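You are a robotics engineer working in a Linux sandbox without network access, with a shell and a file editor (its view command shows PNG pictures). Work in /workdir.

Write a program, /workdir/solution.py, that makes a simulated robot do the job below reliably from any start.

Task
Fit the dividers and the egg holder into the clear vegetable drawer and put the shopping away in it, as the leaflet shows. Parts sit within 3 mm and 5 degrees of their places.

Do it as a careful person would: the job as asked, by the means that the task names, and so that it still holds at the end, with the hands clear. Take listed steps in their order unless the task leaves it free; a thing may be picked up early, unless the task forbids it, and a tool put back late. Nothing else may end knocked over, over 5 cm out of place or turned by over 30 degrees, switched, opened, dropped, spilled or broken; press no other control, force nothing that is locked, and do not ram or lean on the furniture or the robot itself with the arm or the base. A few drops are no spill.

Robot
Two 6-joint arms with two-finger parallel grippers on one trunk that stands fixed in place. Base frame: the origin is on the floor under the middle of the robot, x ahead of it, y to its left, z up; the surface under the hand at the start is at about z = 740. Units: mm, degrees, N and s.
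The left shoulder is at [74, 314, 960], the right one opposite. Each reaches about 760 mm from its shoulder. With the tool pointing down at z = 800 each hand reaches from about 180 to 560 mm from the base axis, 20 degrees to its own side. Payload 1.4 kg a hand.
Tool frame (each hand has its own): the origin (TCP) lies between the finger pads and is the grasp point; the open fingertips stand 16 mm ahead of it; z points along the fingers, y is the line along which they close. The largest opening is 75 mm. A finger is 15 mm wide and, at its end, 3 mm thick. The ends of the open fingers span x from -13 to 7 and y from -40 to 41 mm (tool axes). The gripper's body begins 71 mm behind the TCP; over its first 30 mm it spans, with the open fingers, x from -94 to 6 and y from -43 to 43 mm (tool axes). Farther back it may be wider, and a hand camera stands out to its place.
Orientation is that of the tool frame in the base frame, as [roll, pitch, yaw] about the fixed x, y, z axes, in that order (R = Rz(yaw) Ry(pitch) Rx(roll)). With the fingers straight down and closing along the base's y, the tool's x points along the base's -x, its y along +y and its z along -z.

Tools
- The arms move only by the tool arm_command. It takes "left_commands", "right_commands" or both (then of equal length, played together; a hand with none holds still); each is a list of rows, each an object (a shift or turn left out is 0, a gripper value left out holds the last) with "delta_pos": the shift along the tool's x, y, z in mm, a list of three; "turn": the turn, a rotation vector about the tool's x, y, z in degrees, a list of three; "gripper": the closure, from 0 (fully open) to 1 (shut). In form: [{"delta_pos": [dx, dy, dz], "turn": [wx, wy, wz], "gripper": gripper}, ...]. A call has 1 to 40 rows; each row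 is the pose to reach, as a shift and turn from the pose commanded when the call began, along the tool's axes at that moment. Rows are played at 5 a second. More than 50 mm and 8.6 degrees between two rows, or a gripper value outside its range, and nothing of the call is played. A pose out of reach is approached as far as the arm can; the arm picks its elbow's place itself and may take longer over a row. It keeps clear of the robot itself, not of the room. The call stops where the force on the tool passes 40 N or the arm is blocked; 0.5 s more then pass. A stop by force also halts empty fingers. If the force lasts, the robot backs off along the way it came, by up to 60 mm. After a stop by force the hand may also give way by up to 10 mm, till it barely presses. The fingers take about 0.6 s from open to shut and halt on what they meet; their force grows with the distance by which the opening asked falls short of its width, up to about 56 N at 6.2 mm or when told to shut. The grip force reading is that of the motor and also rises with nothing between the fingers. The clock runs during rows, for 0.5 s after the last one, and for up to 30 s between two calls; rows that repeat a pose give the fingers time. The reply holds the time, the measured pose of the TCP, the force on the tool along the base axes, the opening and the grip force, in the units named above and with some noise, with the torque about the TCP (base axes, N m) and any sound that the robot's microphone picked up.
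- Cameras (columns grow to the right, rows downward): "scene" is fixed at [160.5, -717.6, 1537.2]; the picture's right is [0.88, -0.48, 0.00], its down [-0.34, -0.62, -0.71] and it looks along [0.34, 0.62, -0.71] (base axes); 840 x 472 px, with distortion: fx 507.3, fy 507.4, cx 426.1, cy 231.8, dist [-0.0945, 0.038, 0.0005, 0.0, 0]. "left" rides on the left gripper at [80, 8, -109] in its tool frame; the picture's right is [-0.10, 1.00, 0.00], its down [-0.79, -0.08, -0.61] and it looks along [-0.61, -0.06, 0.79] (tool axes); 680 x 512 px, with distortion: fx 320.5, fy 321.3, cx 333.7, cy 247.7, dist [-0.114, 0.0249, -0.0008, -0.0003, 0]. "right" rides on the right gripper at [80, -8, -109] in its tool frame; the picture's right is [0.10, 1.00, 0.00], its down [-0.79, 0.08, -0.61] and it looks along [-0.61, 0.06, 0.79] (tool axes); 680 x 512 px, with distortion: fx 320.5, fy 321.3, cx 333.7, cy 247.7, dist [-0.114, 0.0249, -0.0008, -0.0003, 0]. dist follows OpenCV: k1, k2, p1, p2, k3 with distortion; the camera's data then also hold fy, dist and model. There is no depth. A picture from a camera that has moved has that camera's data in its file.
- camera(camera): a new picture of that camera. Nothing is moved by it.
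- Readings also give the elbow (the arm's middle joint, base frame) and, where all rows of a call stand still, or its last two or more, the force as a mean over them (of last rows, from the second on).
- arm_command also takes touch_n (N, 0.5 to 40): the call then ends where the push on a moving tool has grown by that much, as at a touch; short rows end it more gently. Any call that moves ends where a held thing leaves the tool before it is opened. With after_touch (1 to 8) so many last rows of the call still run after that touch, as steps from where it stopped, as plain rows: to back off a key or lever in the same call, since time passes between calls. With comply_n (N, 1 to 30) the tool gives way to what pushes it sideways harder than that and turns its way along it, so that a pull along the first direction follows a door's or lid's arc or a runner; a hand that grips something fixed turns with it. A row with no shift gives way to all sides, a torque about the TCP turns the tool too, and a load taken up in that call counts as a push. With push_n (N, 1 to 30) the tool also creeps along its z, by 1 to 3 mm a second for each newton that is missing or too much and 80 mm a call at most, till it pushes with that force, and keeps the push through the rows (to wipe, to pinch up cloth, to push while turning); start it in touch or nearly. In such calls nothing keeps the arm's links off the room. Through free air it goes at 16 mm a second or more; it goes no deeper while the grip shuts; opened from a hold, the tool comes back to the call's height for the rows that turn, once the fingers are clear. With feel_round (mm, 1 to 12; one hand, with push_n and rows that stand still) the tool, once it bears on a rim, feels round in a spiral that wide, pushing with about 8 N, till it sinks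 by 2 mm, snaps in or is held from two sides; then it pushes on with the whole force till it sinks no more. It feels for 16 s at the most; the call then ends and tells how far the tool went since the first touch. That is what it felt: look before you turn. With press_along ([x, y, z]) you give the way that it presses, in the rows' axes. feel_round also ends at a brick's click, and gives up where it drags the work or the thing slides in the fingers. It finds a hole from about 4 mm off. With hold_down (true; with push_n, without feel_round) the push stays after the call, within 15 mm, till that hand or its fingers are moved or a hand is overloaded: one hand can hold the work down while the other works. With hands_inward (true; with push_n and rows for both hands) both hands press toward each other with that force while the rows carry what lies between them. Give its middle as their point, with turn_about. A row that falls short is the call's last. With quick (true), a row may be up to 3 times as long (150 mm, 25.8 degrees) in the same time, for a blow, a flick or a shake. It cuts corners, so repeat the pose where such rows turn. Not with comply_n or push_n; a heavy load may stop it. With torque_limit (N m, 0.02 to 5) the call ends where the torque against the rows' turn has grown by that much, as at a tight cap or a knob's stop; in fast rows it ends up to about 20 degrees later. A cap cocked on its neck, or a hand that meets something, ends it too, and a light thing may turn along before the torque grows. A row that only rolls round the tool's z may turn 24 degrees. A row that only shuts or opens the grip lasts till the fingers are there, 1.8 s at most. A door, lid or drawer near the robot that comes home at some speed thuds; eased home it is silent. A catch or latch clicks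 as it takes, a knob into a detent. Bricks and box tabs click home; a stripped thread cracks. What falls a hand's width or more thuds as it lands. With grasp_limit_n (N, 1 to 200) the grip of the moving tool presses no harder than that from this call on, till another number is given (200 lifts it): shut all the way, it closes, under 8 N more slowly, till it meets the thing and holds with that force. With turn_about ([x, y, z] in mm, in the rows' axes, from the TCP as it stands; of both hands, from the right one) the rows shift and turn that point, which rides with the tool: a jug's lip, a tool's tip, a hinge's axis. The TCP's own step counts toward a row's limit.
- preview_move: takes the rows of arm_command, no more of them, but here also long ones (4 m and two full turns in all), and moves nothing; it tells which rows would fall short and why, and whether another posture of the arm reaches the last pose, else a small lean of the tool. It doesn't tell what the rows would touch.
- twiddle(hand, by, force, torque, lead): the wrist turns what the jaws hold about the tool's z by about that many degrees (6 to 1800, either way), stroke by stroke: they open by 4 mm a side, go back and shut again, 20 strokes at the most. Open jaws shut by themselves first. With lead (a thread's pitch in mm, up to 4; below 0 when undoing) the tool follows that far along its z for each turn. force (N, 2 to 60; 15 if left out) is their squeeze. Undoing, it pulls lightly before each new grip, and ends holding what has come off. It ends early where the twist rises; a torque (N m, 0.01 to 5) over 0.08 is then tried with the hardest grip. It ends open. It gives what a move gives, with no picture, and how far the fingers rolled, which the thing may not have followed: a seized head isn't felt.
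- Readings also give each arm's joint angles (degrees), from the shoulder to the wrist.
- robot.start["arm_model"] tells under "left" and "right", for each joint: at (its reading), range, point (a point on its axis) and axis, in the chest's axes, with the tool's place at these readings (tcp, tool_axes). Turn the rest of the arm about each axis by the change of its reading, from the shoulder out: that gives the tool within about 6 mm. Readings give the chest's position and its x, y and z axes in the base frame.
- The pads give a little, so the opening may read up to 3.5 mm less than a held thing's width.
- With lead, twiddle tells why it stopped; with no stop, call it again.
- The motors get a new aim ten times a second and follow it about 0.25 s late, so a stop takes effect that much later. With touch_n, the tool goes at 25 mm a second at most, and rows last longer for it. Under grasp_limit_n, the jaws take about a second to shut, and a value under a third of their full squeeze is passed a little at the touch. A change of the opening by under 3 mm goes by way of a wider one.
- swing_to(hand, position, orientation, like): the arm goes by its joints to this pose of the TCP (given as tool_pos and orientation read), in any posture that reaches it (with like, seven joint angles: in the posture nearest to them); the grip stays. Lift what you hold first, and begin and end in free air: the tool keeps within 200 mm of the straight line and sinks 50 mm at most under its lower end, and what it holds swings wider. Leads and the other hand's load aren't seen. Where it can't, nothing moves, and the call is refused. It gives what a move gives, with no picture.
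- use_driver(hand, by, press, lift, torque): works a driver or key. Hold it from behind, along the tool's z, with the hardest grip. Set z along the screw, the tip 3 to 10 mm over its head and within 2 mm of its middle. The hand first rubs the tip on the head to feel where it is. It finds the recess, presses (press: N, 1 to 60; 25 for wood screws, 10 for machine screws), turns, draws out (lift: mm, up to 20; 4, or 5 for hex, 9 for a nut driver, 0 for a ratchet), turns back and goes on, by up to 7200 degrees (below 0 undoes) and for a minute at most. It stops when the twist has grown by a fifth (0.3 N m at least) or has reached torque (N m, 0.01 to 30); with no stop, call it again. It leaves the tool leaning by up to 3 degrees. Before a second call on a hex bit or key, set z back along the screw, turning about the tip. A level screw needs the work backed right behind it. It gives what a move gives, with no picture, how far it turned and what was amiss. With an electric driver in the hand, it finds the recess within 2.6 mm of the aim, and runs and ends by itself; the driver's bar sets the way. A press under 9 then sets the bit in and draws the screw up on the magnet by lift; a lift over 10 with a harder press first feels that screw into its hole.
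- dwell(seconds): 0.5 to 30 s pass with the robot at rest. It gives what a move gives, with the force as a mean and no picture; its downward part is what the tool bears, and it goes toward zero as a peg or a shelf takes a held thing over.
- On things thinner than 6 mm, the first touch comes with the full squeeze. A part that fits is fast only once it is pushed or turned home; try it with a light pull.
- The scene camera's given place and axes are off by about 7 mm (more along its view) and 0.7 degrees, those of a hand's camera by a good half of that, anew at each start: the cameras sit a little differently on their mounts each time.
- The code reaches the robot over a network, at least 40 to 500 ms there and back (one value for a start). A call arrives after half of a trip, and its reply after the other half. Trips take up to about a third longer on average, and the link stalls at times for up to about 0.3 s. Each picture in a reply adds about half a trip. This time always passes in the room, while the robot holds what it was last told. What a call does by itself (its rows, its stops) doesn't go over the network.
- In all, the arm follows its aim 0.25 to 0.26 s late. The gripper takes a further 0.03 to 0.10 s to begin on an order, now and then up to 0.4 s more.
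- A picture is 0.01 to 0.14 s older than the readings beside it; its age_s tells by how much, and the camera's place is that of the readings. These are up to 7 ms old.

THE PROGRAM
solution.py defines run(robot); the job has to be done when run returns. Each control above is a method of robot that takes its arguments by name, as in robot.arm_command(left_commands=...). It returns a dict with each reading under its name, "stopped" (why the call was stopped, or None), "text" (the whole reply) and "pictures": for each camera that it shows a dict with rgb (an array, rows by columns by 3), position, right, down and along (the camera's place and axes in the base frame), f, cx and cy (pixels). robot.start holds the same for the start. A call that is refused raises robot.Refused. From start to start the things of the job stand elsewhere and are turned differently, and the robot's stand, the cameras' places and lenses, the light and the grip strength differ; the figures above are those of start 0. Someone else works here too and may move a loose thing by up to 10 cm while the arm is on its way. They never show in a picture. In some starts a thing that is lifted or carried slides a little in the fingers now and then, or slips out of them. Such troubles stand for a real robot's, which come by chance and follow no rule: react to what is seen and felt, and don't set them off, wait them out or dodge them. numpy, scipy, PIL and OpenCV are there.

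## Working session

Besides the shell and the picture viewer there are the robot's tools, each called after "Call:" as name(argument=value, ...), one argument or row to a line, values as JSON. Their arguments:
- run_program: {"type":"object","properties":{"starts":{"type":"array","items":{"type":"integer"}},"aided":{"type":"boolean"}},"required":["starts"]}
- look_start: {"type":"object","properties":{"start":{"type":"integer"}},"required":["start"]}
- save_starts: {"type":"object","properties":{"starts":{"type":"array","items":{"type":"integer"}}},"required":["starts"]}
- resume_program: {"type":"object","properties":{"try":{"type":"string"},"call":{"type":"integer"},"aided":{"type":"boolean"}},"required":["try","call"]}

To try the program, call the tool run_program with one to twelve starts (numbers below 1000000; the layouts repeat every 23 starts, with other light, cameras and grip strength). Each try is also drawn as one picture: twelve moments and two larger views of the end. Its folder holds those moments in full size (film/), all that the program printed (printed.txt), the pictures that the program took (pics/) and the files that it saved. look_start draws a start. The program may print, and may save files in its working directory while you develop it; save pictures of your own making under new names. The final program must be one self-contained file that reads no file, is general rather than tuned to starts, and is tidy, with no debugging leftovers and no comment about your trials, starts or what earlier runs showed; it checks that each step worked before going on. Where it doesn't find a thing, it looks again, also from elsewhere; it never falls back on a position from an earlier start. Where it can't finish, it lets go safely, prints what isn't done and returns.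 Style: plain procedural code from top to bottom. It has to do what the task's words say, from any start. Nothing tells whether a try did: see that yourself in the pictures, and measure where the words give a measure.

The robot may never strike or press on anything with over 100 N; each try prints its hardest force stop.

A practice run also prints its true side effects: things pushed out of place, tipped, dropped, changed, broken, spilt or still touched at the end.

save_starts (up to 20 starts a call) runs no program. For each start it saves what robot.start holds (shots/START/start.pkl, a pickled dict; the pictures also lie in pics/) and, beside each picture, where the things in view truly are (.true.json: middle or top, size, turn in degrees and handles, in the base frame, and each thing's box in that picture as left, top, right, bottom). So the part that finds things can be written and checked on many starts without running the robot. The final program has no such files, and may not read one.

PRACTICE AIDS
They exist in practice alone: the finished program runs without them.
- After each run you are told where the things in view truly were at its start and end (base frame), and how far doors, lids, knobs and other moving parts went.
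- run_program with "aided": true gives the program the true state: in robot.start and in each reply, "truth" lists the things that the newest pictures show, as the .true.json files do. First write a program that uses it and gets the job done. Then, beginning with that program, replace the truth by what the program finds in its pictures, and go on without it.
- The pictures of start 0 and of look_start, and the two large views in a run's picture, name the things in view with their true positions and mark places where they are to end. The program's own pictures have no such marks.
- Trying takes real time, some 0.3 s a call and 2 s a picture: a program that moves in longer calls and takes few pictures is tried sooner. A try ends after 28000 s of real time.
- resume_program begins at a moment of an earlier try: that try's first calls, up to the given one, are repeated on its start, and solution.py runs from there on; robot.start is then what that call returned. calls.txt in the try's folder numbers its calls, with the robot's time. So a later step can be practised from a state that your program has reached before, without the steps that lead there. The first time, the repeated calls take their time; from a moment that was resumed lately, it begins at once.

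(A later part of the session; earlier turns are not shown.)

```bash
cd /workdir; for f in dev/src/50* ; do echo "#### $f"; cat $f; done
```

```text
#### dev/src/50_plan.py
# ---------------------------------------------------------------- planning

def grip_style(spots, depths, leans, force, mass, zone=None):
    """spots: where the fingers may close on it (x, z), how wide it is there, and the cost of that.
    depths: how far ahead of the tool's origin they may touch it. leans: of the closing line.
    zone: how far from its middle, and between which heights, it may be pinched if it is hard to reach."""
    return dict(spots=np.array(spots, float), depths=depths, leans=leans, force=force, mass=mass, zone=zone)


GRIPS = {
    'long divider': grip_style([(x, 60, 4, (x / 40) ** 2) for x in span(-120, 120, 10)], [0, 4], [0], 200, 0.1),
    'short divider': grip_style([(x, 59, 4, (x / 12) ** 2) for x in span(-24, 24, 8)], [0, 5, 10], [0], 200, 0.02),
    'cross divider': grip_style([(x, 58, 4, (x / 20) ** 2) for x in span(-45, 45, 15)], [0, 5], [0], 200, 0.04),
    'egg holder': grip_style([(x, 42, 3.4, (x / 8) ** 2) for x in (0, -7, 7)], [0, 4, 8], [0], 200, 0.03, (14, 38, 46)),
    'egg': grip_style([(0, 25, 43, 0), (-3, 30, 43, 4), (-7, 35, 43, 14)], [2, 6, 9], span(-18, 18, 6), 10, 0.06, (0, 22, 31)),
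    'mandarin': grip_style([(0, 21, 52, 0), (0, 26, 52, 0.5), (0, 29, 52, 3)], [2, 8], span(-14, 14, 7), 6, 0.08, (0, 17, 27)),
    'rice cake': grip_style([(x, 21, 50, (x / 12) ** 2) for x in (0, -12, 12)], [2, 6, 10], [0], 6, 0.22, (48, 15, 24)),
    'radish': grip_style([(x, 25, 52, ((x - 3) / 12) ** 2) for x in (3, -9, 15)], [2, 6, 10], [0, -12, 12], 20, 0.3, (60, 22, 28)),
    'bottle': grip_style([(0, 42, 38.4, 0), (0, 47, 38.4, 1)], [2, 6, 10], [0], 15, 0.08, (0, 25, 47)),
}


def turns_of(name):
    """The turns about its z that leave a thing looking the same, as a column of poses."""
    return spin(Z, np.arange(0, 360, THINGS[name]['kind']['period'] or 10.0))[:, None]


def grasps_of(name):
    """Ways to hold a thing: tool poses in its frame, by turn and style, with each style's width and cost."""
    grip, period = GRIPS[sort_of(name)], THINGS[name]['kind']['period']
    spot, depth, lean, tilt, turn = grid(range(len(grip['spots'])), grip['depths'], grip['leans'], span(-45, 70, 5),
                                         [0, 180] if period == 360 else [0])
    x, z, width, cost = grip['spots'][spot.astype(int)].T
    styles = shift(x, 0, z) @ spin(Z, turn) @ spin(X, lean) @ spin(-Y, tilt) @ DOWN @ shift(2, 0, -depth)
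    cost = cost + (depth / 7) ** 2 + (lean / 14) ** 2 + ((tilt - 10) / 40) ** 2
    aloft = shift(0, 0, 2 * TABLE_Z)
    solids = THINGS[name]['kind']['solids']
    itself = aloft @ shift(*solids[:, :3].T), solids
    for across in np.unique(width):
        shut, ajar = (clearance(aloft @ styles[width == across], hand_balls(across + gap), itself) for gap in (2, 14))
        cost[width == across] += np.where(shut > 0.5, tight(ajar), np.inf)
    able = np.isfinite(cost)
    return turns_of(name) @ styles[able], width[able], cost[able]


def obstacles(*leave_out):
    return room_solids([name for name in shaped_things() if name not in leave_out and THINGS[name]['parent'] not in ARMS])


def clearance(poses, balls, solids, enough=12.0):
    """For each pose of a set of balls: how far they stay from the table and the solids."""
    points = carry(poses, balls[..., :3])
    radii = np.broadcast_to(balls[..., 3], points.shape[:2])
    least = np.minimum((points[..., 2] - radii).min(1) - TABLE_Z, enough)
    owner, points, radii = np.indices(radii.shape)[0].ravel(), points.reshape(-1, 3), radii.ravel()
    order = np.argsort(points[:, 2] - radii)
    owner, points, radii = owner[order], points[order], radii[order]
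    lowest, middle, half = points[:, 2] - radii, (points.max(0) + points.min(0)) / 2, np.ptp(points, axis=0) / 2
    for pose, row in zip(*solids):
        extent = abs(pose[:3, :3]) @ row[3:6] + enough
        if (abs(pose[:3, 3] - middle) < half + extent + radii.max()).all():
            near = np.flatnonzero(abs(points[:np.searchsorted(lowest, pose[2, 3] + extent[2]), 0] - pose[0, 3])
                                  < extent[0] + radii.max())
            near = near[abs(points[near, 1] - pose[1, 3]) < extent[1] + radii[near]]
            np.minimum.at(least, owner[near], solid_distance(row, (points[near] - pose[:3, 3]) @ pose[:3, :3]) - radii[near])
    return least


def thing_balls(name):
    edges = THINGS[name]['kind']['edges']
    cells = np.unique(edges[:, :3] // 6, axis=0, return_index=True)[1]
    return np.c_[edges[cells, :3], np.zeros(len(cells))]


def tight(room):
    """The cost of having only so many millimetres, or degrees of a joint, to spare."""
    return np.where(room > 0.3, 14 * np.exp(-np.maximum(room, 0) / 1.6), np.inf)


def cramped(room):
    """The same, but it keeps on growing where there is no room."""
    return 14 * np.exp(-np.maximum(room, 0) / 1.6) - 9 * np.minimum(room, 0)


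def finger_way(tool):
    """The way up that slides the open fingers along what is between them."""
    closing = tool[..., :3, 1]
    return unit(Z - closing[..., 2:] * closing)


def level_above(name, pose):
    """The height at which a thing's underside is clear of all that is near this pose."""
    poses, rows = obstacles(name, 'leaflet')
    near = solid_distance(rows, carry(inverse(poses), pose[None, :3, 3])[:, 0]) < THINGS[name]['kind']['size'] + 70
    return max((poses[near, 2, 3] + rows[near, 5]).max(initial=0) + 8, pose[2, 3] + 45)


def hand_cost(hand, tools, openings, solids, lift, limit):
    """What it costs to have the hand at each pose and to lift it from there; infinite from the limit on."""
    cost = np.full(len(tools), np.inf)
    able = np.flatnonzero(joint_room(backward(hand, tools)) > -8)
    room = [joint_room(joints_for(hand, moved(tools[able], up * Z))) for up in (0, lift[able, None])]
    cost[able] = tight(np.minimum(*room) / 1.5)
    for opening in np.unique(openings):
        balls = hand_balls(opening)
        for some in (balls[::7], balls):
            able = np.flatnonzero((cost < limit) & (openings == opening))
            if len(able):
                extra = tight(clearance(tools[able], some, solids))
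                cost[able] += extra if some is balls else np.where(cost[able] + extra < limit[able], 0, np.inf)
    return np.where(cost < limit, cost, np.inf)


def plan_release(name, hand, held, widths, costs, goals, limit):
    """The cheapest goal, turn and style in which to let go of a thing, as their numbers, with the cost."""
    releases = where(goals['parent']) @ goals['releases']
    before = goals['costs'][:, None, None] + np.zeros((len(held), 1)) + costs
    order, around, best = np.argsort(before, None), obstacles(name), None
    level = level_above(name, where(goals['parent']) @ goals['rests'][0])
    for start in range(0, len(order), 4000):
        some = order[start:start + 4000]
        some = some[before.flat[some] < limit]
        if len(some) == 0:
            break
        goal, turn, style = np.unravel_index(some, before.shape)
        total = before.flat[some] + hand_cost(hand, releases[goal] @ held[turn, style], widths[style] + 4, around,
                                              level - releases[goal, 2, 3], limit - before.flat[some])
        k = np.argmin(total)
        if total[k] < limit:
            limit, best = total[k], (goal[k], turn[k], style[k])
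    return best, limit


def plan_move(name, goals, limit):
    """The cheapest way for either hand to take a thing to one of the goals, or None."""
    held, widths, costs = grasps_of(name)
    pose, plan = where(name), None
    tools = (pose @ held).reshape(-1, 4, 4)
    lift = np.full(len(tools), level_above(name, pose) - pose[2, 3])
    for hand in sorted(ARMS, key=lambda hand: norm(SHOULDER[hand] - pose[:3, 3])):
        picks = hand_cost(hand, tools, np.tile(widths + 8, len(held)), obstacles(name), lift,
                          np.tile(limit - costs, len(held))).reshape(held.shape[:2])
        best, limit = plan_release(name, hand, held, widths, picks.min(0) + costs, goals, limit)
        if best:
            style = best[2]
            plan = dict(hand=hand, grasp=held[np.argmin(picks[:, style]), style], width=widths[style], cost=limit)
            DEBUG(plan.update(best=best, held=held[best[1:]], parts=(costs[style], picks[:, style].min(), goals['costs'][best[0]])))
    return plan


def least_cost(name, goals):
    """What putting a thing at one of the goals would cost if it could be taken in any way."""
    limit, grasps = 40, grasps_of(name)
    for hand in ARMS:
        limit = plan_release(name, hand, *grasps, goals, limit)[1]
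    return limit


def plan_pinch(name, hand, leave_out=()):
    """Searches, by ever finer random tries, for a way to pinch a thing that is hard to reach."""
    grip, pose, solids = GRIPS[sort_of(name)], where(name), obstacles(*leave_out)
    (aside, lowest, highest), width, leans = grip['zone'], grip['spots'][0, 2], 1.6 * max(grip['leans'])
    lengthy = bool(THINGS[name]['kind']['period'])
    opening = min(width + 10 + 15 * lengthy, FULL_OPEN)
    low, high = np.array([[-180, -leans, -10, -aside, lowest, -8, 0], [180, leans, 70, aside, highest, 9, 24]])
    tries = RANDOM.uniform(low, high, (6000, 7))
    for scatter in 0.07 * 0.7 ** np.arange(10):
        turn, lean, tilt, x, z, near, depth = tries.T
        grasps = shift(x, 0, z) @ spin(Z, turn) @ spin(X, lean) @ spin(-Y, tilt) @ DOWN @ shift(-near, 0, -depth)
        beyond = np.array([near - FINGER_NEAR, depth - FINGER[-1, 0]])
        off_pad = norm(np.maximum(beyond, 0).T) + np.minimum(beyond.max(0), 0)
        askew = lengthy * abs((turn + 90) % 180 - 90)
        unsafe = 4 * np.exp(off_pad / 3.5) + (askew / 15) ** 2 + (x / 22) ** 2
        cost = unsafe + (lean / 16) ** 2 + cramped(joint_room(joints_for(hand, pose @ grasps)) / 1.2)
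        some = np.argsort(cost)[:500]
        tools = pose @ grasps[some]
        cost = cost[some] + cramped(np.min([clearance(moved(tools, up * finger_way(tools)), hand_balls(opening), solids)
                                            for up in (0, 30)], 0))
        best = some[np.argsort(cost)[:30]]
        plan = dict(hand=hand, grasp=grasps[best[0]], width=width, opening=opening, cost=cost.min(), unsafe=unsafe[best[0]])
        DEBUG(plan.update(values=tries[best[0]], off_pad=off_pad[best[0]], parts=[0]))
        drawn = tries[RANDOM.choice(best, 700)] + RANDOM.normal(size=(700, 7)) * (high - low) * scatter * (0.4, 1, 1, 1, 2, 2, 2)
        tries = np.vstack([tries[best], np.c_[drawn[:, 0], drawn.clip(low, high)[:, 1:]]])
    return plan


def plan_slide(name, hand):
    """Where the hand should slide the thing that it pinches, to have it nearer and turned lengthwise."""
    tool, held, period = where(hand), relative(name, hand), THINGS[name]['kind']['period']
    inward = np.degrees(np.arctan2(*(SHOULDER[hand] - tool[:3, 3])[1::-1]))
    aside, length, turn = grid(span(-75, 75, 15), span(20, 160, 20), span(-45, 45, 15) if period else [0])
    offsets, cost = length[:, None] * spin(Z, inward + aside)[:, :3, 0], abs(turn) / 30
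    for share in span(0.125, 1, 0.125):
        tools = moved(spin(Z, share * turn) @ moved(tool, -tool[:3, 3]), tool[:3, 3] + share * offsets + 4 * Z)
        room = np.minimum(clearance(tools, hand_balls(ARMS[hand]['opening'] + 8), obstacles(name)),
                          clearance(moved(tools @ held, 6 * Z), thing_balls(name), obstacles(name)))
        cost = cost + cramped(room - 2) + cramped(joint_room(joints_for(hand, tools)) + 4)
    ends = tools @ held
    radial = (ends[:, :3, 3] - SHOULDER[hand]) * (1, 1, 0)
    crosswise = bool(period) * abs((unit(radial) * ends[:, :3, 1]).sum(1))
    return tools[np.argmin(cost + norm(radial) / 10 + 8 * crosswise)]


def raised(hand, tool, offset):
    """The tool's pose shifted; where the arm is too short for that, it is also tipped a little outward."""
    outward = unit((tool[:3, 3] - SHOULDER[hand]) * (1, 1, 0))
    tools = moved(spin(np.cross(outward, Z), span(0, 16, 1)) @ moved(tool, -tool[:3, 3]), tool[:3, 3] + offset)
    return tools[np.argmax(joint_room(joints_for(hand, tools)) > 0.8)]


def best_opening(name, tool, width, least):
    """The opening that leaves the fingers as much room outside as inside."""
    gaps = span(least, min(FULL_OPEN - width, 24), 1.5)
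    room = np.array([clearance(tool[None], hand_balls(width + gap)[:-len(BODY_BALLS)], obstacles(name))[0] for gap in gaps])
    return width + gaps[np.argmax(np.minimum(room + 1, gaps / 2) + gaps / 100)]


def robot_balls(hand, q=None):
    """A whole arm and its hand as balls in the base frame, for one posture or a stack."""
    q = ARMS[hand]['joints'] if q is None else q
    balls = hand_balls(ARMS[hand]['opening'])
    balls = np.vstack([balls[:-len(BODY_BALLS):8] + (0, 0, 0, 4), BODY_BALLS[:-12:2] + (0, 0, 0, 3), BODY_BALLS[-12:]])
    held = ARMS[hand]['holds']
    if held:
        carried = thing_balls(held)[::2]
        balls = np.vstack([balls, np.c_[carry(inverse(where(hand)) @ where(held), carried[:, :3]), carried[:, 3] + 2]])
    points = carry(true_tool(hand, q), balls[:, :3])
    return np.concatenate([np.concatenate([points, np.broadcast_to(balls[:, 3:], points.shape[:-1] + (1,))], -1),
                           arm_balls(hand, q)], -2)


def free_room(hand, q, others):
    """For a stack of postures: the room to the table, the things and other balls (the other arm)."""
    balls = robot_balls(hand, q)
    room = clearance(np.tile(np.eye(4), (len(q), 1, 1)), balls, obstacles(), 40)
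    for other in others[::2]:
        room = np.minimum(room, (norm(balls[..., :3] - other[:3]) - balls[..., 3]).min(1) - other[3] - 15)
    return room


def between(hand, start, end, step):
    """Joint angles after start up to end, with the tool moving at most step mm and step / 5 degrees."""
    tools = forward(hand, np.linspace(start, end, 11))
    six = to_six(inverse(tools[:-1]) @ tools[1:])
    longest = 10 * max(norm(six[:, :3]).max(), 5 * norm(six[:, 3:]).max())
    return np.linspace(start, end, int(longest / step) + 2)[1:]


def ways_up(hand, q):
    """The posture itself and postures above it, some drawn toward the shoulder."""
    tool = true_tool(hand, q)
    inward = unit((SHOULDER[hand] - tool[:3, 3]) * (1, 1, 0))
    up, back = grid([40, 90, 150, 220], [0, 40, 100, 180])
    raised = joints_for(hand, moved(tool, up[:, None] * Z + back[:, None] * inward))
    return np.vstack([q, raised[joint_room(raised) > 2]])


def route(hand, end):
    """Joint angles to pass on a short free way to a posture; None where there is none."""
    start, others = ARMS[hand]['joints'], robot_balls(OTHER[hand])
    ends = true_tool(hand, np.array([start, end]))[:, :3, 3]
    at_ends = free_room(hand, np.array([start, end]), others)
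    checked = {}

    def shortfall(a, b):
        if (key := (a.tobytes(), b.tobytes())) not in checked:
            q = between(hand, a, b, 15)
            wanted = (np.minimum(at_ends, 10) - 2 + 0.25 * norm(true_tool(hand, q)[:, None, :3, 3] - ends)).min(1)
            checked[key] = (np.minimum(wanted, 25) - free_room(hand, q, others)).max()
        return checked[key]

    paths = [np.array([start, a, b, end]) for a in ways_up(hand, start) for b in ways_up(hand, end)]
    paths.sort(key=lambda path: norm(np.diff(path, axis=0) * (1, 1, 1, 0.5, 0.3, 0.2)).sum())
    for slack in (0, 6):
        for path in paths:
            if all(shortfall(path[k], path[k + 1]) <= slack for k in (0, 2, 1)):
                return path[1:]
    return None


def viewpoint(hand, point, distance, others, turn=0.0, face=None):
    """A posture from which the hand's camera sees a point from about that far, or None.
    turn: how far to the side of the line from the shoulder it should look.
    face: the normal of a plate that it should not see edge on."""
    radial = np.degrees(np.arctan2(*(point - SHOULDER[hand])[1::-1]))
    far, steep, aside = grid(distance * np.array([0.85, 1, 1.2, 1.45, 1.8]), span(6, 62, 8), span(-75, 75, 15))
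    camera = (inverse(where(hand)) @ where(hand + ' camera'))[:3, 3]
    eyes = point - far[:, None] * pointing(radial + aside, steep)[:, :3, 2]
    q = joints_for(hand, moved(pointing(radial + aside, steep - 17) @ shift(*-camera), eyes))
    cost = 8 * abs(np.log(far / distance)) + ((steep - 28) / 20) ** 2 + ((aside - turn) / 40) ** 2 + tight(joint_room(q) / 3 - 1)
    if face is not None:
        cost += 20 * np.maximum(0.55 - abs(unit(eyes - point) @ face), 0)
    best = np.argsort(cost)[:250]
    best = best[np.isfinite(cost[best])]
    if len(best) == 0:
        return None
    sight = unit(eyes[best] - point)
    blocked = clearance(np.eye(4)[None].repeat(len(best), 0), np.concatenate(
        [point + sight[:, None] * span(45, 150, 3)[:, None], np.zeros((len(best), 36, 1))], -1), obstacles()) < 0
    cost = cost[best] + 3 * blocked + tight(free_room(hand, q[best], others) / 3 - 6)
    return q[best[np.argmin(cost)]] if np.isfinite(cost.min()) else None
```

```bash
cd /workdir; for f in dev/src/55* dev/src/60* dev/src/70*; do echo "#### $f"; cat $f; done
```

```text
#### dev/src/55_places.py
# ---------------------------------------------------------------- where the leaflet puts things
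# In the drawer's frame. The long divider runs across it; two cross dividers part the front into
# three compartments and the short one parts the back into two.

FLOOR, INNER_X, INNER_Y = 3.0, 117.0, 187.0
FRONT, BACK = (LONG_SLOT - 2 - INNER_X) / 2, (LONG_SLOT + 2 + INNER_X) / 2
OUTER_BAY = (CROSS_SLOT + 2 + INNER_Y) / 2
EGG_SEAT = 11.0
# Each compartment's middle, half its size, the turn of what lies in it, and their spots from the middle.
BAYS = {
    'mandarin': ((FRONT, 0), (78, 60), 0, list(zip(*grid([38, -38], [29, -29])))),
    'rice cake': ((FRONT, -OUTER_BAY), (78, 61), 0, [(0, -29), (0, 29)]),
    'radish': ((BACK, (INNER_Y + SHORT_SLOT + 2) / 2), (36, 118), -90, [(0, 0)]),
    'bottle': ((BACK, (SHORT_SLOT - 2 - INNER_Y) / 2), (36, 67), 0, [(0, -31), (0, 31)]),
}
# How each may be let go of where the fingers have no room: shifts along x and y, heights and rolls.
LEEWAY = {
    'mandarin': ([0, -4, 4], [0], [0, 5, 10], [0]),
    'rice cake': ([0], span(-12, 12, 3), span(0, 40, 5), span(-24, 24, 8)),
    'radish': ([0, -3, 3], [0, -10, 10], span(0, 55, 5), span(-36, 36, 12)),
    'bottle': ([0, -5, 5], [0, -4, 4], [0], [0]),
}


def seats_of(name):
    """The poses in which things of this sort are to end, and the thing whose frame they are in."""
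    sort = sort_of(name)
    if sort == 'long divider':
        return 'drawer', (shift(LONG_SLOT, 0, FLOOR) @ spin(Z, 90.0))[None]
    if sort in ('short divider', 'cross divider'):
        side, slots = (1, [SHORT_SLOT]) if sort == 'short divider' else (-1, [CROSS_SLOT, -CROSS_SLOT])
        seats = []
        for slot in slots:
            at_wall = np.array([side * INNER_X, slot])
            at_long = carry(relative('long divider', 'drawer'), np.array([[slot, -2 * side, 0]]))[0, :2]
            turn = np.degrees(np.arctan2(*(side * (at_wall - at_long))[::-1]))
            seats.append(shift(*(at_wall + at_long) / 2, FLOOR) @ spin(Z, turn))
        return 'drawer', np.array(seats)
    if sort == 'egg holder':
        return 'drawer', shift(FRONT, OUTER_BAY, FLOOR)[None]
    if sort == 'egg':
        return 'egg holder', shift(*np.array(HOLDER_HOLES).T, EGG_SEAT)
    middle, _, turn, spots = BAYS[sort]
    return 'drawer', shift(*(middle + np.array(spots)).T, FLOOR) @ spin(Z, turn)


def in_place(name):
    """Whether a thing is known to sit where the leaflet shows it."""
    if name not in shaped_things() or THINGS[name]['parent'] in ARMS:
        return False
    sort, period = sort_of(name), THINGS[name]['kind']['period']
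    parent, seats = seats_of(name)
    pose = relative(name, parent)
    off = inverse(seats[np.argmin(norm(seats[:, :3, 3] - pose[:3, 3]))]) @ pose
    turned = abs((heading(off) + period / 2) % period - period / 2) if period else 0
    if sort == 'egg':
        return norm(off[:3, 3] + 10 * off[:3, 2] - 10 * Z) < 5 and slant(off) < 15
    if sort in BAYS:
        middle, half = BAYS[sort][:2]
        body = carry(pose, THINGS[name]['kind']['solids'][:1, :3])[0]
        low = body[2] < FLOOR + THINGS[name]['kind']['solids'][0, 2] + 9
        return (abs(body[:2] - middle) < half).all() and low and turned < 20 and (sort != 'bottle' or slant(off) < 12)
    return norm(off[:3, 3]) < 2.8 and max(turned, slant(off)) < 3


def goals_of(name):
    """Where a thing may be let go of, where it then comes to rest, and what each choice costs."""
    sort = sort_of(name)
    parent, seats = seats_of(name)
    free = np.ones(len(seats), bool)
    for other in shaped_things():
        if other != name and sort_of(other) == sort and in_place(other):
            free[np.argmin(np.where(free, norm(seats[:, :3, 3] - relative(other, parent)[:3, 3]), np.inf))] = False
    if sort == 'egg' and (free & (seats[:, 0, 3] == 0)).any():
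        free &= seats[:, 0, 3] == 0
    seats = seats[free][:1] if sort == 'rice cake' else seats[free]
    if sort == 'egg':
        seat, up = grid(range(len(seats)), [4, 7])
        rests = seats[seat.astype(int)]
        return dict(parent=parent, rests=rests, releases=moved(rests, up[:, None] * Z), costs=(up - 4) / 1.5)
    if sort not in LEEWAY:
        return dict(parent=parent, rests=seats, releases=seats, costs=np.zeros(len(seats)))
    seat, x, y, up, roll = grid(range(len(seats)), *LEEWAY[sort])
    rests, balls, axis = shift(x, y, 0) @ seats[seat.astype(int)], thing_balls(name), THINGS[name]['kind']['solids'][0, 2]
    releases = rests @ shift(0, 0, axis) @ spin(X, roll) @ shift(0, 0, -axis)
    lowest = carry(releases, balls[:, :3])[..., 2].min(1)
    releases = moved(releases, (lowest[np.argmin(abs(roll))] - lowest + up + 1.2)[:, None] * Z)
    room = [clearance(where(parent) @ moved(poses, 8 * Z), balls, obstacles(name)) for poses in (releases, rests)]
    costs = tight(np.minimum(room[0] + 1, room[1] + 4)) + (x * x + y * y) / 50 + up / 5 + (roll / 18) ** 2
    return dict(parent=parent, rests=rests, releases=releases, costs=costs)


def stopovers(name):
    """Goals on the table, or in the carton, from which the thing can be taken anew with a better grip."""
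    parent, seats = seats_of(name)
    target = (where(parent) @ seats)[:, :3, 3].mean(0)
    if sort_of(name) == 'egg' and 'carton' in shaped_things():
        rests = where('carton') @ shift(*np.array(CARTON_HOLES).T, EGG_SEAT)
        room = clearance(rests, thing_balls(name), obstacles(name, 'carton'), 40) + 20
    else:
        x, y, yaw = grid(span(270, 720, 25), span(-620, 560, 25), span(-90, 90, 45) if THINGS[name]['kind']['period'] else [0])
        rests = on_table(x, y, yaw)
        room = clearance(moved(rests, 100 * Z), thing_balls(name)[::4], (moved(obstacles(name)[0], 100 * Z), obstacles(name)[1]), 40)
    costs = tight(room / 4 - 3) + np.where(norm(rests[:, :3, 3] - where(name)[:3, 3]) < 30, np.inf, 0)
    costs = np.array([costs + ((norm((rests[:, :3, 3] - shoulder)[:, :2]) - 400) / 90) ** 2
                      + (max(norm((target - shoulder)[:2]) - 480, 0) / 60) ** 2 for shoulder in SHOULDER.values()])
    best = np.unique(np.argsort(costs)[:, :25])
    return dict(parent=None, rests=rests[best], releases=moved(rests[best], 1.2 * Z), costs=costs[:, best].min(0) - costs.min())
#### dev/src/60_motion.py
# ---------------------------------------------------------------- moving

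# Per joint: the turn over which friction builds up, its growth with the torque, how far the motor
# rests from its aim, and how far it gives way to each N m of a load.
FRICTION_RUN = np.array([0.2, 0.2, 0.95, 0.6, 0.18, 0.32])
FRICTION_PER_NM = np.array([0, 0.03, 0, 0, 0, 0])
USUAL_DROOP = np.array([0.02, -0.08, -0.06, 0.07, 0, 0.02])
SOFTNESS = np.array([0, 0.5, 0.9, 2.4, 2, 0])


class Setback(Exception):
    """A step did not work out."""


def note(reply):
    for hand, arm in ARMS.items():
        take_reading(hand, read_pose(reply, hand))
        arm['opening'] = reply[hand + '_grip_width']


def play(robot, hand, tools, gripper=None, **options):
    """Sends poses, as they are to be commanded, to one arm."""
    arm = ARMS[hand]
    rows = [dict(delta_pos=six[:3].tolist(), turn=six[3:].tolist()) for six in to_six(inverse(arm['aim']) @ tools)]
    if gripper is not None:
        rows = [dict(row, gripper=gripper) for row in rows]
    reply = robot.arm_command(**{hand + '_commands': rows}, **options)
    arm['aim'] = tools[-1]
    DEBUG_PLAY(hand, tools, gripper, options, reply)
    if reply['stopped']:
        arm['aim'] = read_pose(reply, hand)
        note(reply)
        resync(robot, hand)
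        raise Setback('the %s arm stopped: %s' % (hand, reply['stopped']))
    note(reply)


def aim_for(hand, q, run):
    """The motors' aim for a posture: it leads by what the load and, after a run, friction hold back."""
    arm = ARMS[hand]
    own, loaded = (gravity_torque(hand, q, load) for load in (0.0, arm['load']))
    friction = FRICTION_LAG + FRICTION_PER_NM * (own - 9.2) + BACKLASH
    aim = q + USUAL_DROOP + arm['droop'] - SOFTNESS * (loaded - own) + friction * np.tanh(run / FRICTION_RUN)
    return np.clip(aim, JOINT_LOW + (0, 0, 16, 0, 0, 0), JOINT_HIGH)


def follow(robot, hand, path, step):
    """Moves through joint angles, with rows about a step (mm) apart."""
    rows, last, run = [backward(hand, ARMS[hand]['aim'])], ARMS[hand]['joints'], np.zeros(6)
    for q in path:
        run, last = np.where(run * (q - last) < 0, 0, run) + q - last, q
        rows.extend(between(hand, rows[-1], aim_for(hand, q, run), step))
    eased = [rows[-1] + share * (rows[-2] - rows[-1]) for share in (0.4, 0.1, 0)]
    tools = forward(hand, np.array(rows[1:-1] + eased))
    for start in range(0, len(tools), 24):
        play(robot, hand, tools[start:start + 24])
    DEBUG_MOVE(hand, path, step)


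def travel(robot, hand, q):
    """Goes to a posture through free air."""
    path = route(hand, q)
    if path is None:
        raise Setback('no free way for the %s arm' % hand)
    ARMS[hand]['droop'] *= 0.5
    follow(robot, hand, path, 28 if ARMS[hand]['holds'] else 40)


def miss(hand, tool):
    """How far the hand is from a pose, in mm; a degree counts as two."""
    return norm(to_six(inverse(tool) @ where(hand)) * (1, 1, 1, 2, 2, 2))


def glide(robot, hand, tool, step=12.0):
    """Moves the hand straight to a pose."""
    start = where(hand)
    six = to_six(inverse(start) @ tool)
    shares = np.linspace(0, 1, int(max(norm(six[:3]), 5 * norm(six[3:])) / step) + 2)[1:]
    path = joints_for(hand, start @ np.array([from_six(share * six) for share in shares]))
    if not np.isfinite(path).all():
        raise Setback('out of reach for the %s arm' % hand)
    follow(robot, hand, path, step + 10)
    return path[-1]


def settle(robot, hand, tool, tolerance, step=12.0):
    """Glides to a pose in free air and corrects till the readings agree with it."""
    for _ in range(3):
        q = glide(robot, hand, tool, step)
        off = miss(hand, tool)
        ARMS[hand]['droop'] += 0.7 * off ** 2 / (off ** 2 + 9) * np.clip(q - ARMS[hand]['joints'], -1, 1)
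        if off < tolerance:
            break


def set_fingers(robot, hand, opening, force=200):
    """Opens or shuts the fingers and waits till they stand still."""
    for _ in range(4):
        before = ARMS[hand]['opening']
        play(robot, hand, np.array([ARMS[hand]['aim']] * 2), 1 - opening / FULL_OPEN, grasp_limit_n=force)
        if min(abs(ARMS[hand]['opening'] - before), abs(ARMS[hand]['opening'] - opening)) < 0.4:
            break


def resync(robot, hand):
    """After a stop the commanded pose is unknown; this sets it to where the arm stands."""
    arm = ARMS[hand]
    angles = Rotation.from_matrix(arm['aim'][:3, :3]).as_euler('xyz', degrees=True)
    try:
        note(robot.swing_to(hand=hand, position=arm['aim'][:3, 3].tolist(), orientation=angles.tolist(),
                            like=np.insert(arm['joints'], 2, 0).tolist()))
    except robot.Refused:
        pass


def park(robot, hand):
    q = joints_for(hand, moved(pointing(70.0 * SIDE[hand], 15.0), (150, 560 * SIDE[hand], 1020)))
    if norm(q - ARMS[hand]['joints']) > 10:
        travel(robot, hand, q)


def take_view(robot, camera):
    reply = robot.camera(camera=camera)
    view = make_view(camera, reply['pictures'][camera])
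    DEBUG_VIEW(view, reply)
    return view


def look(robot, camera, name=None):
    """Takes a new picture into the filter; tells whether it bears out the named thing."""
    view = take_view(robot, camera)
    fits = track(view)
    DEBUG_FITS(view, fits, [name, 'drawer'])
    return name in fits and fits[name]['good']
#### dev/src/70_survey.py
# ---------------------------------------------------------------- finding everything

SHOPPING = {'egg': 6, 'mandarin': 4, 'rice cake': 2, 'radish': 1, 'bottle': 2}
# Where the left hand looks at the table from (x, y, z, azimuth, tilt); the right one mirrors it.
LOOKOUTS = [(300, 560, 980, 15, 0), (300, 260, 980, 0, 0), (340, 60, 1000, -25, 10), (480, 90, 1020, -25, 24),
            (470, 120, 980, -75, 22), (540, 360, 1000, 0, 25), (400, 400, 980, 10, 10), (460, 500, 1000, 45, 18)]


def all_named(sort):
    return ['%s %d' % (sort, k + 1) for k in range(SHOPPING[sort])]


def sweep(robot, hand):
    """Pictures of this hand's half of the table."""
    views = []
    for x, y, z, azimuth, tilt in np.array(LOOKOUTS, float):
        travel(robot, hand, joints_for(hand, moved(pointing(azimuth * SIDE[hand], tilt), (x, y * SIDE[hand], z))))
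        views.append(take_view(robot, hand))
    park(robot, hand)
    return views


def lock_on(name, views):
    """Finds the drawer in one hand's pictures, and with it the errors of that arm's readings.
    These are some degrees at first, so each picture is searched by itself and the best comes first."""
    kind, trials = KINDS['drawer'], []
    places, leeway = on_table(*grid(span(380, 680, 10), span(-300, 300, 10))), np.diag(np.square([12, 12, 10, 3, 3, 3]))
    for view in views:
        for pose in propose([view], kind, places, span(-20, 20, 4), 2):
            fit = fit_outline(view, kind, view['pose'], pose, room_solids([]), np.zeros(6), leeway)
            if fit and fit['support'] > 0.5:
                trials.append((fit['count'] * (fit['support'] - 0.45), view, pose))
    if not trials:
        raise Setback('the drawer is not found')
    _, first, pose = max(trials, key=lambda trial: trial[0])
    set_thing(name, None, pose, [25, 25, 0.3, 0, 0, 4])
    others = sorted((view for view in views if view is not first),
                    key=lambda view: -outline_score(view, kind, inverse(view['pose'][None]) @ pose)[1][0])
    for view in [first] + others:
        fits = track(view, False)
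        DEBUG_FITS(view, fits)


def recognise(views):
    """Finds the things in the pictures of both hands."""
    for name, hand in (('drawer', 'left'), ('drawer 2', 'right')):
        lock_on(name, [view for view in views if view['camera'] == hand + ' camera'])
        THINGS['drawer']['lost'] = hand == 'left'
    unite('drawer', 'drawer 2')
    for view in views:
        fits = track(view, False)
        DEBUG_FITS(view, fits)
    x, y = where('drawer')[:2, 3]
    find(['leaflet'], views, on_table(*grid(x + span(150, 280, 5), y + span(-130, 80, 6))), span(-14, 14, 2))
    find(['rack'], views, on_table(*grid(span(230, 450, 4), span(-300, 220, 8))), 90 + span(-15, 15, 1.5))
    for name, (x, y) in RACK_PLACES.items():
        set_thing(name, 'rack', shift(x, y, RACK_FLOOR), [1.5, 0.7, 0.3, 1, 0.2, 0.3])
    for names in (['egg holder'], ['carton'], *map(all_named, ['radish', 'rice cake', 'bottle', 'mandarin'])):
        find(names, views, free_places())
    for view in views:
        track(view)
    find(all_named('egg'), views, np.vstack([free_places(), where('carton') @ shift(*np.array(CARTON_HOLES).T, 11)]))
    for view in views:
        fits = track(view)
        DEBUG_FITS(view, fits)


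def survey(robot):
    """Finds the things, and with them the errors of the cameras and arms."""
    for hand in ARMS:
        park(robot, hand)
    recognise(sweep(robot, 'left') + sweep(robot, 'right'))


def haunts(name, points, radius):
    """Where a lost thing may stand: within a radius of some points, and in the seats made for it."""
    parent, seats = seats_of(name)
    seats = where(parent) @ seats
    if name in RACK_PLACES:
        return np.vstack([seats, where('rack') @ shift(RACK_PLACES[name][0] + span(-20, 20, 4), RACK_PLACES[name][1], RACK_FLOOR)])
    floor = where('drawer') @ shift(*grid(span(-100, 100, 5), span(-170, 170, 5)), FLOOR)
    places = [free_places([name]), floor, seats]
    if sort_of(name) == 'egg':
        places.append(where('carton') @ shift(*np.array(CARTON_HOLES).T, EGG_SEAT))
    places = np.vstack(places)
    return places[(norm(places[:, None, :2, 3] - points[:, :2]) < radius).any(1)]


def seek(robot, name):
    """Looks for a lost thing where it was, then from other sides, then all over the table."""
    thing = THINGS[name]
    points = np.array([where(name)[:3, 3], thing.get('taken from', where(name))[:3, 3]])
    points[:, 2] = TABLE_Z + 25
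    points = points[:1] if norm(points[0] - points[1]) < 100 else points[::-1]
    views, yaws = [], [0.0] if name in RACK_PLACES else None
    for turn in (0, 50, -50, None):
        for point in points if turn is not None else ():
            hand = min(ARMS, key=lambda hand: norm(SHOULDER[hand] - point))
            park(robot, OTHER[hand])
            q = viewpoint(hand, point, 330, robot_balls(OTHER[hand]), turn)
            if q is not None:
                travel(robot, hand, q)
                set_fingers(robot, hand, FULL_OPEN)
                views.append(take_view(robot, hand))
                track(views[-1])
        if turn is None:
            for hand in ARMS:
                park(robot, OTHER[hand])
                views += sweep(robot, hand)
            for view in views:
                track(view)
        if views and find([name], views, haunts(name, points, 999 if turn is None else 170), yaws):
            thing['lost'] = False
            loosen(name, [0, 0, 1, 1, 1, 0])
            for view in views:
                fits = track(view)
                DEBUG_FITS(view, fits, [name])
            if (abs(relative(name, 'drawer')[:2, 3]) < (INNER_X, INNER_Y)).all():
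                hang_on(name, 'drawer')
            return
```

```bash
cd /workdir; for f in dev/src/80* dev/debug.py dev/build.py; do echo "#### $f"; cat $f; done
```

```text
#### dev/src/80_job.py
# ---------------------------------------------------------------- handling one thing

# How far a thing may be from where it is thought to be in the fingers, along the tool's axes.
GRIPPED_SD = [1, 0.3, 1, 0.7, 1.5, 0.5]
CARRIED_SD = [1, 0.1, 1.5, 0.2, 2.5, 0.2]


def is_part(name):
    return sort_of(name) not in SHOPPING


def hover_over(robot, hand, tool, way, least):
    """Travels to a place over a pose, as high as a hand should pass over things if the arm reaches."""
    heights = span(least, max(least, 85), 10)
    q = joints_for(hand, moved(tool, heights[:, None] * way))
    room = joint_room(q)
    if room[0] < 0:
        raise Setback('out of reach for the %s arm' % hand)
    travel(robot, hand, q[np.flatnonzero(room >= min(room[0], 4))[-1]])


def take(robot, name, plan):
    """Looks at a thing from close by, grips it and lifts it."""
    hand, grip = plan['hand'], GRIPS[sort_of(name)]
    arm, planned = ARMS[hand], where(name)
    tool = planned @ plan['grasp']
    way, lift = finger_way(tool), level_above(name, planned) - planned[2, 3]
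    park(robot, OTHER[hand])
    hover_over(robot, hand, tool, way, lift)
    set_fingers(robot, hand, best_opening(name, tool, plan['width'], 6))
    glide(robot, hand, moved(tool, 50 * way))
    loosen(name, [1.5, 1.5, 0, 0, 0, 0.5 * bool(THINGS[name]['kind']['period'])])
    if not look(robot, hand, name):
        THINGS[name]['lost'] = True
        raise Setback('the %s is not where it was' % name)
    if norm(where(name)[:3, 3] - planned[:3, 3]) > 7:
        raise Setback('the %s has moved' % name)
    tool = where(name) @ plan['grasp']
    settle(robot, hand, moved(tool, 22 * way), 2.2)
    glide(robot, hand, tool, 6)
    DEBUG('   at grasp, miss', to_six(inverse(tool) @ where(hand)), 'opening', arm['opening'])
    if miss(hand, tool) > 6:
        THINGS[name]['lost'] = True
        raise Setback('the fingers met something on their way to the %s' % name)
    set_fingers(robot, hand, 0, grip['force'])
    DEBUG('   gripped', arm['opening'], 'miss', to_six(inverse(tool) @ where(hand)))
    if not plan['width'] * 0.75 - 4 < arm['opening'] < plan['width'] + 4:
        THINGS[name]['lost'] = True
        raise Setback('the fingers did not close on the %s' % name)
    arm.update(holds=name, load=grip['mass'], gripped=arm['opening'])
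    THINGS[name]['taken from'] = where(name)
    in_plane = from_six(to_six(inverse(tool) @ where(hand)) * (1, 0, 1, 0, 1, 0))
    set_thing(name, hand, inverse(plan['grasp'] @ in_plane), np.zeros(6))
    loosen(name, GRIPPED_SD, where(hand))
    glide(robot, hand, moved(tool, lift * Z))


def check_hold(robot, hand, cameras, sd):
    """Feels that the thing is still in the fingers and sees where it sits there now."""
    name = ARMS[hand]['holds']
    if not still_holds(hand):
        raise Setback('the %s has left the fingers' % name)
    loosen(name, sd, where(hand))
    for camera in cameras:
        look(robot, camera, name)


def tool_to_put(hand, pose):
    """The pose of the hand that puts what it holds at this pose."""
    return pose @ relative(hand, ARMS[hand]['holds'])


def bring_over(robot, hand, goals):
    """Carries the held thing over the goal that suits its present seat in the fingers best.
    Returns the poses of its release and of its rest, in the frame of the goals' parent."""
    name, parent = ARMS[hand]['holds'], goals['parent']
    for _ in range(3):
        grasp, turns = relative(hand, name), turns_of(name)
        best, _ = plan_release(name, hand, turns @ grasp, np.array([ARMS[hand]['gripped'] + 2]), np.zeros(1), goals, 60)
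        if best is None:
            raise Setback('there is no room to put the %s down' % name)
        release, rest = (goals[key][best[0]] @ turns[best[1], 0] for key in ('releases', 'rests'))
        pose = where(parent) @ release
        tool = tool_to_put(hand, pose)
        hover_over(robot, hand, tool, Z, level_above(name, pose) - pose[2, 3])
        cameras = [hand]
        if 'divider' in name:
            cameras += watch(robot, OTHER[hand], pose, tool)
        check_hold(robot, hand, cameras, CARRIED_SD)
        DEBUG('   slid', to_six(inverse(relative(hand, name)) @ grasp), 'doubt', doubt(name, parent or 'drawer'))
        if norm(to_six(inverse(grasp) @ relative(hand, name))) < 6:
            break
    return release, rest, cameras


def watch(robot, hand, pose, busy_tool):
    """Brings the free hand to where it sees a divider go in; returns the cameras to watch with."""
    busy = OTHER[hand]
    others = robot_balls(busy, np.array([ARMS[busy]['joints'], joints_for(busy, busy_tool)])).reshape(-1, 4)
    q = viewpoint(hand, pose[:3, 3] + 80 * Z, 330, others, face=pose[:3, 1])
    if q is None:
        return ['scene']
    travel(robot, hand, q)
    return [hand]


def off_by(name, pose):
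    """How far the two ends of a thing's underside are from where they should be, along its axes."""
    ends = THINGS[name]['kind']['solids'][0, 3] * np.array([X, -X])
    return carry(inverse(pose) @ where(name), ends) - ends


def lower(robot, hand, parent, release, cameras):
    """Lowers the held thing in stages, and makes good at each what the pictures show."""
    name = ARMS[hand]['holds']
    stages = [88, 72, 45] if 'divider' in name else [22]
    for up in stages:
        for attempt in range(4):
            settle(robot, hand, tool_to_put(hand, moved(where(parent) @ release, up * Z)), 3, 8)
            loosen('drawer', [0.3, 0.3, 0, 0, 0, 0.08])
            check_hold(robot, hand, cameras[-1:], np.array(CARRIED_SD) / 3)
            off = off_by(name, moved(where(parent) @ release, up * Z))
            DEBUG('   stage', up, 'off', off.ravel(), 'doubt', doubt(name, parent or 'drawer'))
            if abs(off[:, :2]).max() < (2.5 if sort_of(name) in BAYS else 1.4) and abs(off[:, 2]).max() < 3:
                break
            if off[:, 2].max() > 5:
                raise Setback('the %s does not go down' % name)
    tool = tool_to_put(hand, where(parent) @ release)
    glide(robot, hand, tool, 6)
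    DEBUG('   at release, miss', to_six(inverse(tool) @ where(hand)))
    if miss(hand, tool) > 7:
        raise Setback('the %s does not go down' % name)


def let_go(robot, hand, parent, rest):
    """Opens the fingers as far as there is room and draws the hand out."""
    arm = ARMS[hand]
    name, tool = arm['holds'], where(hand)
    drop = max(where(name)[2, 3] - (where(parent) @ rest)[2, 3], 0)
    set_fingers(robot, hand, best_opening(name, tool, arm['gripped'] + 2, 4))
    arm.update(holds=None, load=0.0)
    rolls = 3 + drop / 2 if sort_of(name) in ('egg', 'mandarin', 'radish') else 0.7
    set_thing(name, parent, rest, [1.5 + drop / 6, 1.5 + drop / 6, 1, rolls, rolls * (sort_of(name) == 'egg') + 0.3, 0.7 + drop / 10])
    if parent == 'egg holder':
        loosen(parent, [1, 1, 0, 0, 0, 0.5])
    glide(robot, hand, moved(tool, max(level_above(name, where(name)) + 12 - tool[2, 3], 45) * finger_way(tool)))


def inspect(robot, hand, name):
    """Looks at a thing from where its outline is in good sight; tells whether it was seen."""
    point = carry(where(name), THINGS[name]['kind']['solids'][:1, :3] * 1.8)[0]
    for turn in (0, 45, -45):
        q = viewpoint(hand, point, 230 + THINGS[name]['kind']['size'] / 2, robot_balls(OTHER[hand]), turn)
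        if q is not None:
            travel(robot, hand, q)
            if look(robot, hand, name):
                return True
    return False


def still_holds(hand):
    arm = ARMS[hand]
    return arm['holds'] is not None and arm['opening'] > 0.7 * arm['gripped'] - 1


def draw_out(robot, hand):
    """Raises the hand, with what it holds, out from among the things, as far as it reaches."""
    tool, name = where(hand), ARMS[hand]['holds']
    lowest = robot_balls(hand)[:, 2].min()
    way = Z if name else finger_way(tool)
    heights = span(0, max(TABLE_Z + 95 - lowest, 0), 5)
    heights = heights[np.cumprod(joint_room(joints_for(hand, moved(tool, heights[:, None] * way))) > 0) > 0]
    if len(heights) > 1:
        glide(robot, hand, moved(tool, heights[-1] * way))


def move_thing(robot, name, goals, plan):
    """Takes a thing and puts it down at one of the goals, with a few tries at the latter."""
    hand = plan['hand']
    take(robot, name, plan)
    for tries_left in (2, 1, 0):
        try:
            release, rest, cameras = bring_over(robot, hand, goals)
            lower(robot, hand, goals['parent'], release, cameras)
            break
        except Setback as setback:
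            if not (tries_left and still_holds(hand)):
                raise
            print('again: %s' % setback)
            draw_out(robot, hand)
    let_go(robot, hand, goals['parent'], rest)
    if not look(robot, cameras[-1], name) and not inspect(robot, hand, name):
        THINGS[name]['lost'] = True
    DEBUG('   ends', to_six(inverse(where(goals['parent']) @ rest) @ where(name)), 'in drawer', relative(name, 'drawer')[:3, 3], in_place(name))


def put_away(robot, name):
    """One move of a thing: to its place or, where that can't be done with one grip, to a stopover."""
    goals = goals_of(name)
    plan = plan_move(name, goals, 30 if is_part(name) or THINGS[name].get('stopovers') else 16)
    if plan is None and 'divider' not in name:
        THINGS[name]['stopovers'] = True
        goals = stopovers(name)
        plan = plan_move(name, goals, 50)
    if plan is None:
        raise Setback('no way to take the %s was found' % name)
    DEBUG(name, 'to', goals['parent'], plan['hand'], 'cost %.1f' % plan['cost'], np.round(plan['parts'], 1), 'grasp', plan['grasp'][:3, 3], 'tilt %.0f' % (180 - slant(plan['grasp'])), 'call', len(_LOG['plays']))
    move_thing(robot, name, goals, plan)


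def free_hands(robot):
    """After a setback: puts back what is still held, and gets the fingers clear."""
    for hand, arm in ARMS.items():
        name = arm['holds']
        if still_holds(hand):
            draw_out(robot, hand)
            back = THINGS[name]['taken from'][None]
            release, rest, cameras = bring_over(robot, hand, dict(parent=None, rests=back, releases=back, costs=np.zeros(1)))
            lower(robot, hand, None, release, cameras)
            let_go(robot, hand, None, rest)
        elif name:
            arm.update(holds=None, load=0.0)
            hang_on(name, None)
            THINGS[name]['lost'] = True
        elif robot_balls(hand)[:, 2].min() < TABLE_Z + 90:
            set_fingers(robot, hand, min(arm['opening'] + 5, FULL_OPEN))
        draw_out(robot, hand)


def put_all_away(robot, names):
    """Works on things of one sort till all are in place; tells whether they are."""
    setbacks = 0
    while setbacks < 3 + len(names):
        left = [name for name in names if not in_place(name)]
        if not left:
            return True
        name = min(left, key=lambda name: THINGS[name].get('moves', 0))
        try:
            free_hands(robot)
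            for other in list(THINGS):
                if THINGS[other].get('lost'):
                    seek(robot, other)
            if THINGS[name].get('lost') or THINGS[name].get('moves', 0) > 6:
                raise Setback('the %s is not found or does not stay' % name)
            if not in_place(name):
                THINGS[name]['moves'] = THINGS[name].get('moves', 0) + 1
                put_away(robot, name)
        except Setback as setback:
            print('setback: %s' % setback)
            DEBUG('SETBACK', setback)
            setbacks += 1
    return False


def run(robot):
    start_filter(robot.start)
    for hand in ARMS:
        resync(robot, hand)
    survey(robot)
    steps = [['long divider'], ['short divider'], ['cross divider 1', 'cross divider 2'], ['egg holder']]
    for names in steps + [all_named(sort) for sort in SHOPPING]:
        if not put_all_away(robot, names):
            print('not done: %s' % sort_of(names[0]))
            if is_part(names[0]):
                break
    for hand in ARMS:
        park(robot, hand)
#### dev/debug.py
import pickle as _pickle, time as _time
np.set_printoptions(suppress=True, precision=2, linewidth=220)
_LOG = dict(moves=[], plays=[], views=[], notes=[])
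def DEBUG(*a, **k):
    if a and a[0] is not None:
        if '__OFFLINE__' in globals(): print(*a, **k)
        else:
            with open('debug.txt', 'a') as f: print(*a, **k, file=f)
def _state():
    return dict(mean=FILTER['mean'].copy(), cov=FILTER['cov'].astype(np.float32), arms={h: {k: (v.copy() if hasattr(v, 'copy') else v) for k, v in a.items()} for h, a in ARMS.items()},
                things={n: {k: v for k, v in t.items() if k != 'kind'} for n, t in THINGS.items()})
def DEBUG_PLAY(hand, tools, gripper, options, reply):
    _LOG['plays'].append(dict(hand=hand, tools=tools, gripper=gripper, options=options, reply={k: v for k, v in reply.items() if k not in ('pictures', 'truth')}))
    extra = [l for l in reply['text'].split('\n') if any(w in l.lower() for w in ('sound', 'thud', 'click', 'crack', 'short', 'heard'))]
    if reply['stopped'] or extra: DEBUG('   call', len(_LOG['plays']), 't', reply['time_s'], reply['stopped'], extra)
def DEBUG_MOVE(hand, path, step):
    a = ARMS[hand]
    _LOG['moves'].append(dict(hand=hand, path=np.array(path), step=step, q=a['joints'].copy(), aim=backward(hand, a['aim']), droop=a['droop'].copy(), load=a['load'], play=len(_LOG['plays'])))
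def DEBUG_VIEW(view, reply):
    view['number'] = len(_LOG['views'])
    _LOG['views'].append(dict(camera=view['camera'], picture={k: v for k, v in view['picture'].items() if k != 'rgb'}, truth=reply.get('truth'), state=_state(), play=len(_LOG['plays'])))
def DEBUG_FITS(view, fits, only=None):
    DEBUG('  v%s %s:' % (view.get('number'), view['camera'][0]), ' '.join('%s%s=%.2f/%.1f/%d' % ('' if f['good'] else '!', n[:3] + n[-1], f['support'], f['surprise'], f['count']) for n, f in fits.items() if not f['good'] or only is None or n in only))
def DEBUG_END():
    DEBUG('END', {n: in_place(n) for n in THINGS if sort_of(n) in GRIPS and not in_place(n)}, {n: np.round(np.r_[relative(n, 'drawer')[:3, 3], heading(relative(n, 'drawer')), slant(where(n))], 1).tolist() for n in THINGS if sort_of(n) in GRIPS})
    _LOG['end'] = _state(); _LOG['poses'] = {n: where(n) for n in THINGS}
    _pickle.dump(_LOG, open('log.pkl', 'wb')); print('cpu %.0f s, calls %d, views %d' % (_time.process_time(), len(_LOG['plays']), len(_LOG['views'])))

_run = run
def run(robot):
    try:
        _run(robot)
    except Exception:
        import traceback; print(traceback.format_exc()[-900:]); DEBUG(traceback.format_exc())
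    DEBUG_END()
#### dev/build.py
import glob,sys,re
parts=[open(f).read().rstrip('\n')+'\n' for f in sorted(glob.glob('/workdir/dev/src/*.py'))]
src='\n\n'.join(parts)
if 'final' in sys.argv:
    src=src.replace(",\n                DEBUG=(edges, outward, at, normal, scale, offset, close[best], rate))",")")
    src=''.join(l for l in src.splitlines(True) if 'DEBUG' not in l)
else:
    src+='\n\n'+open('/workdir/dev/debug.py').read()
    for f in sys.argv[1:]: src+='\n\n'+open(f).read()
open('/workdir/solution.py','w').write(src); compile(src,'solution.py','exec'); print(len(src.splitlines()),'lines')
```

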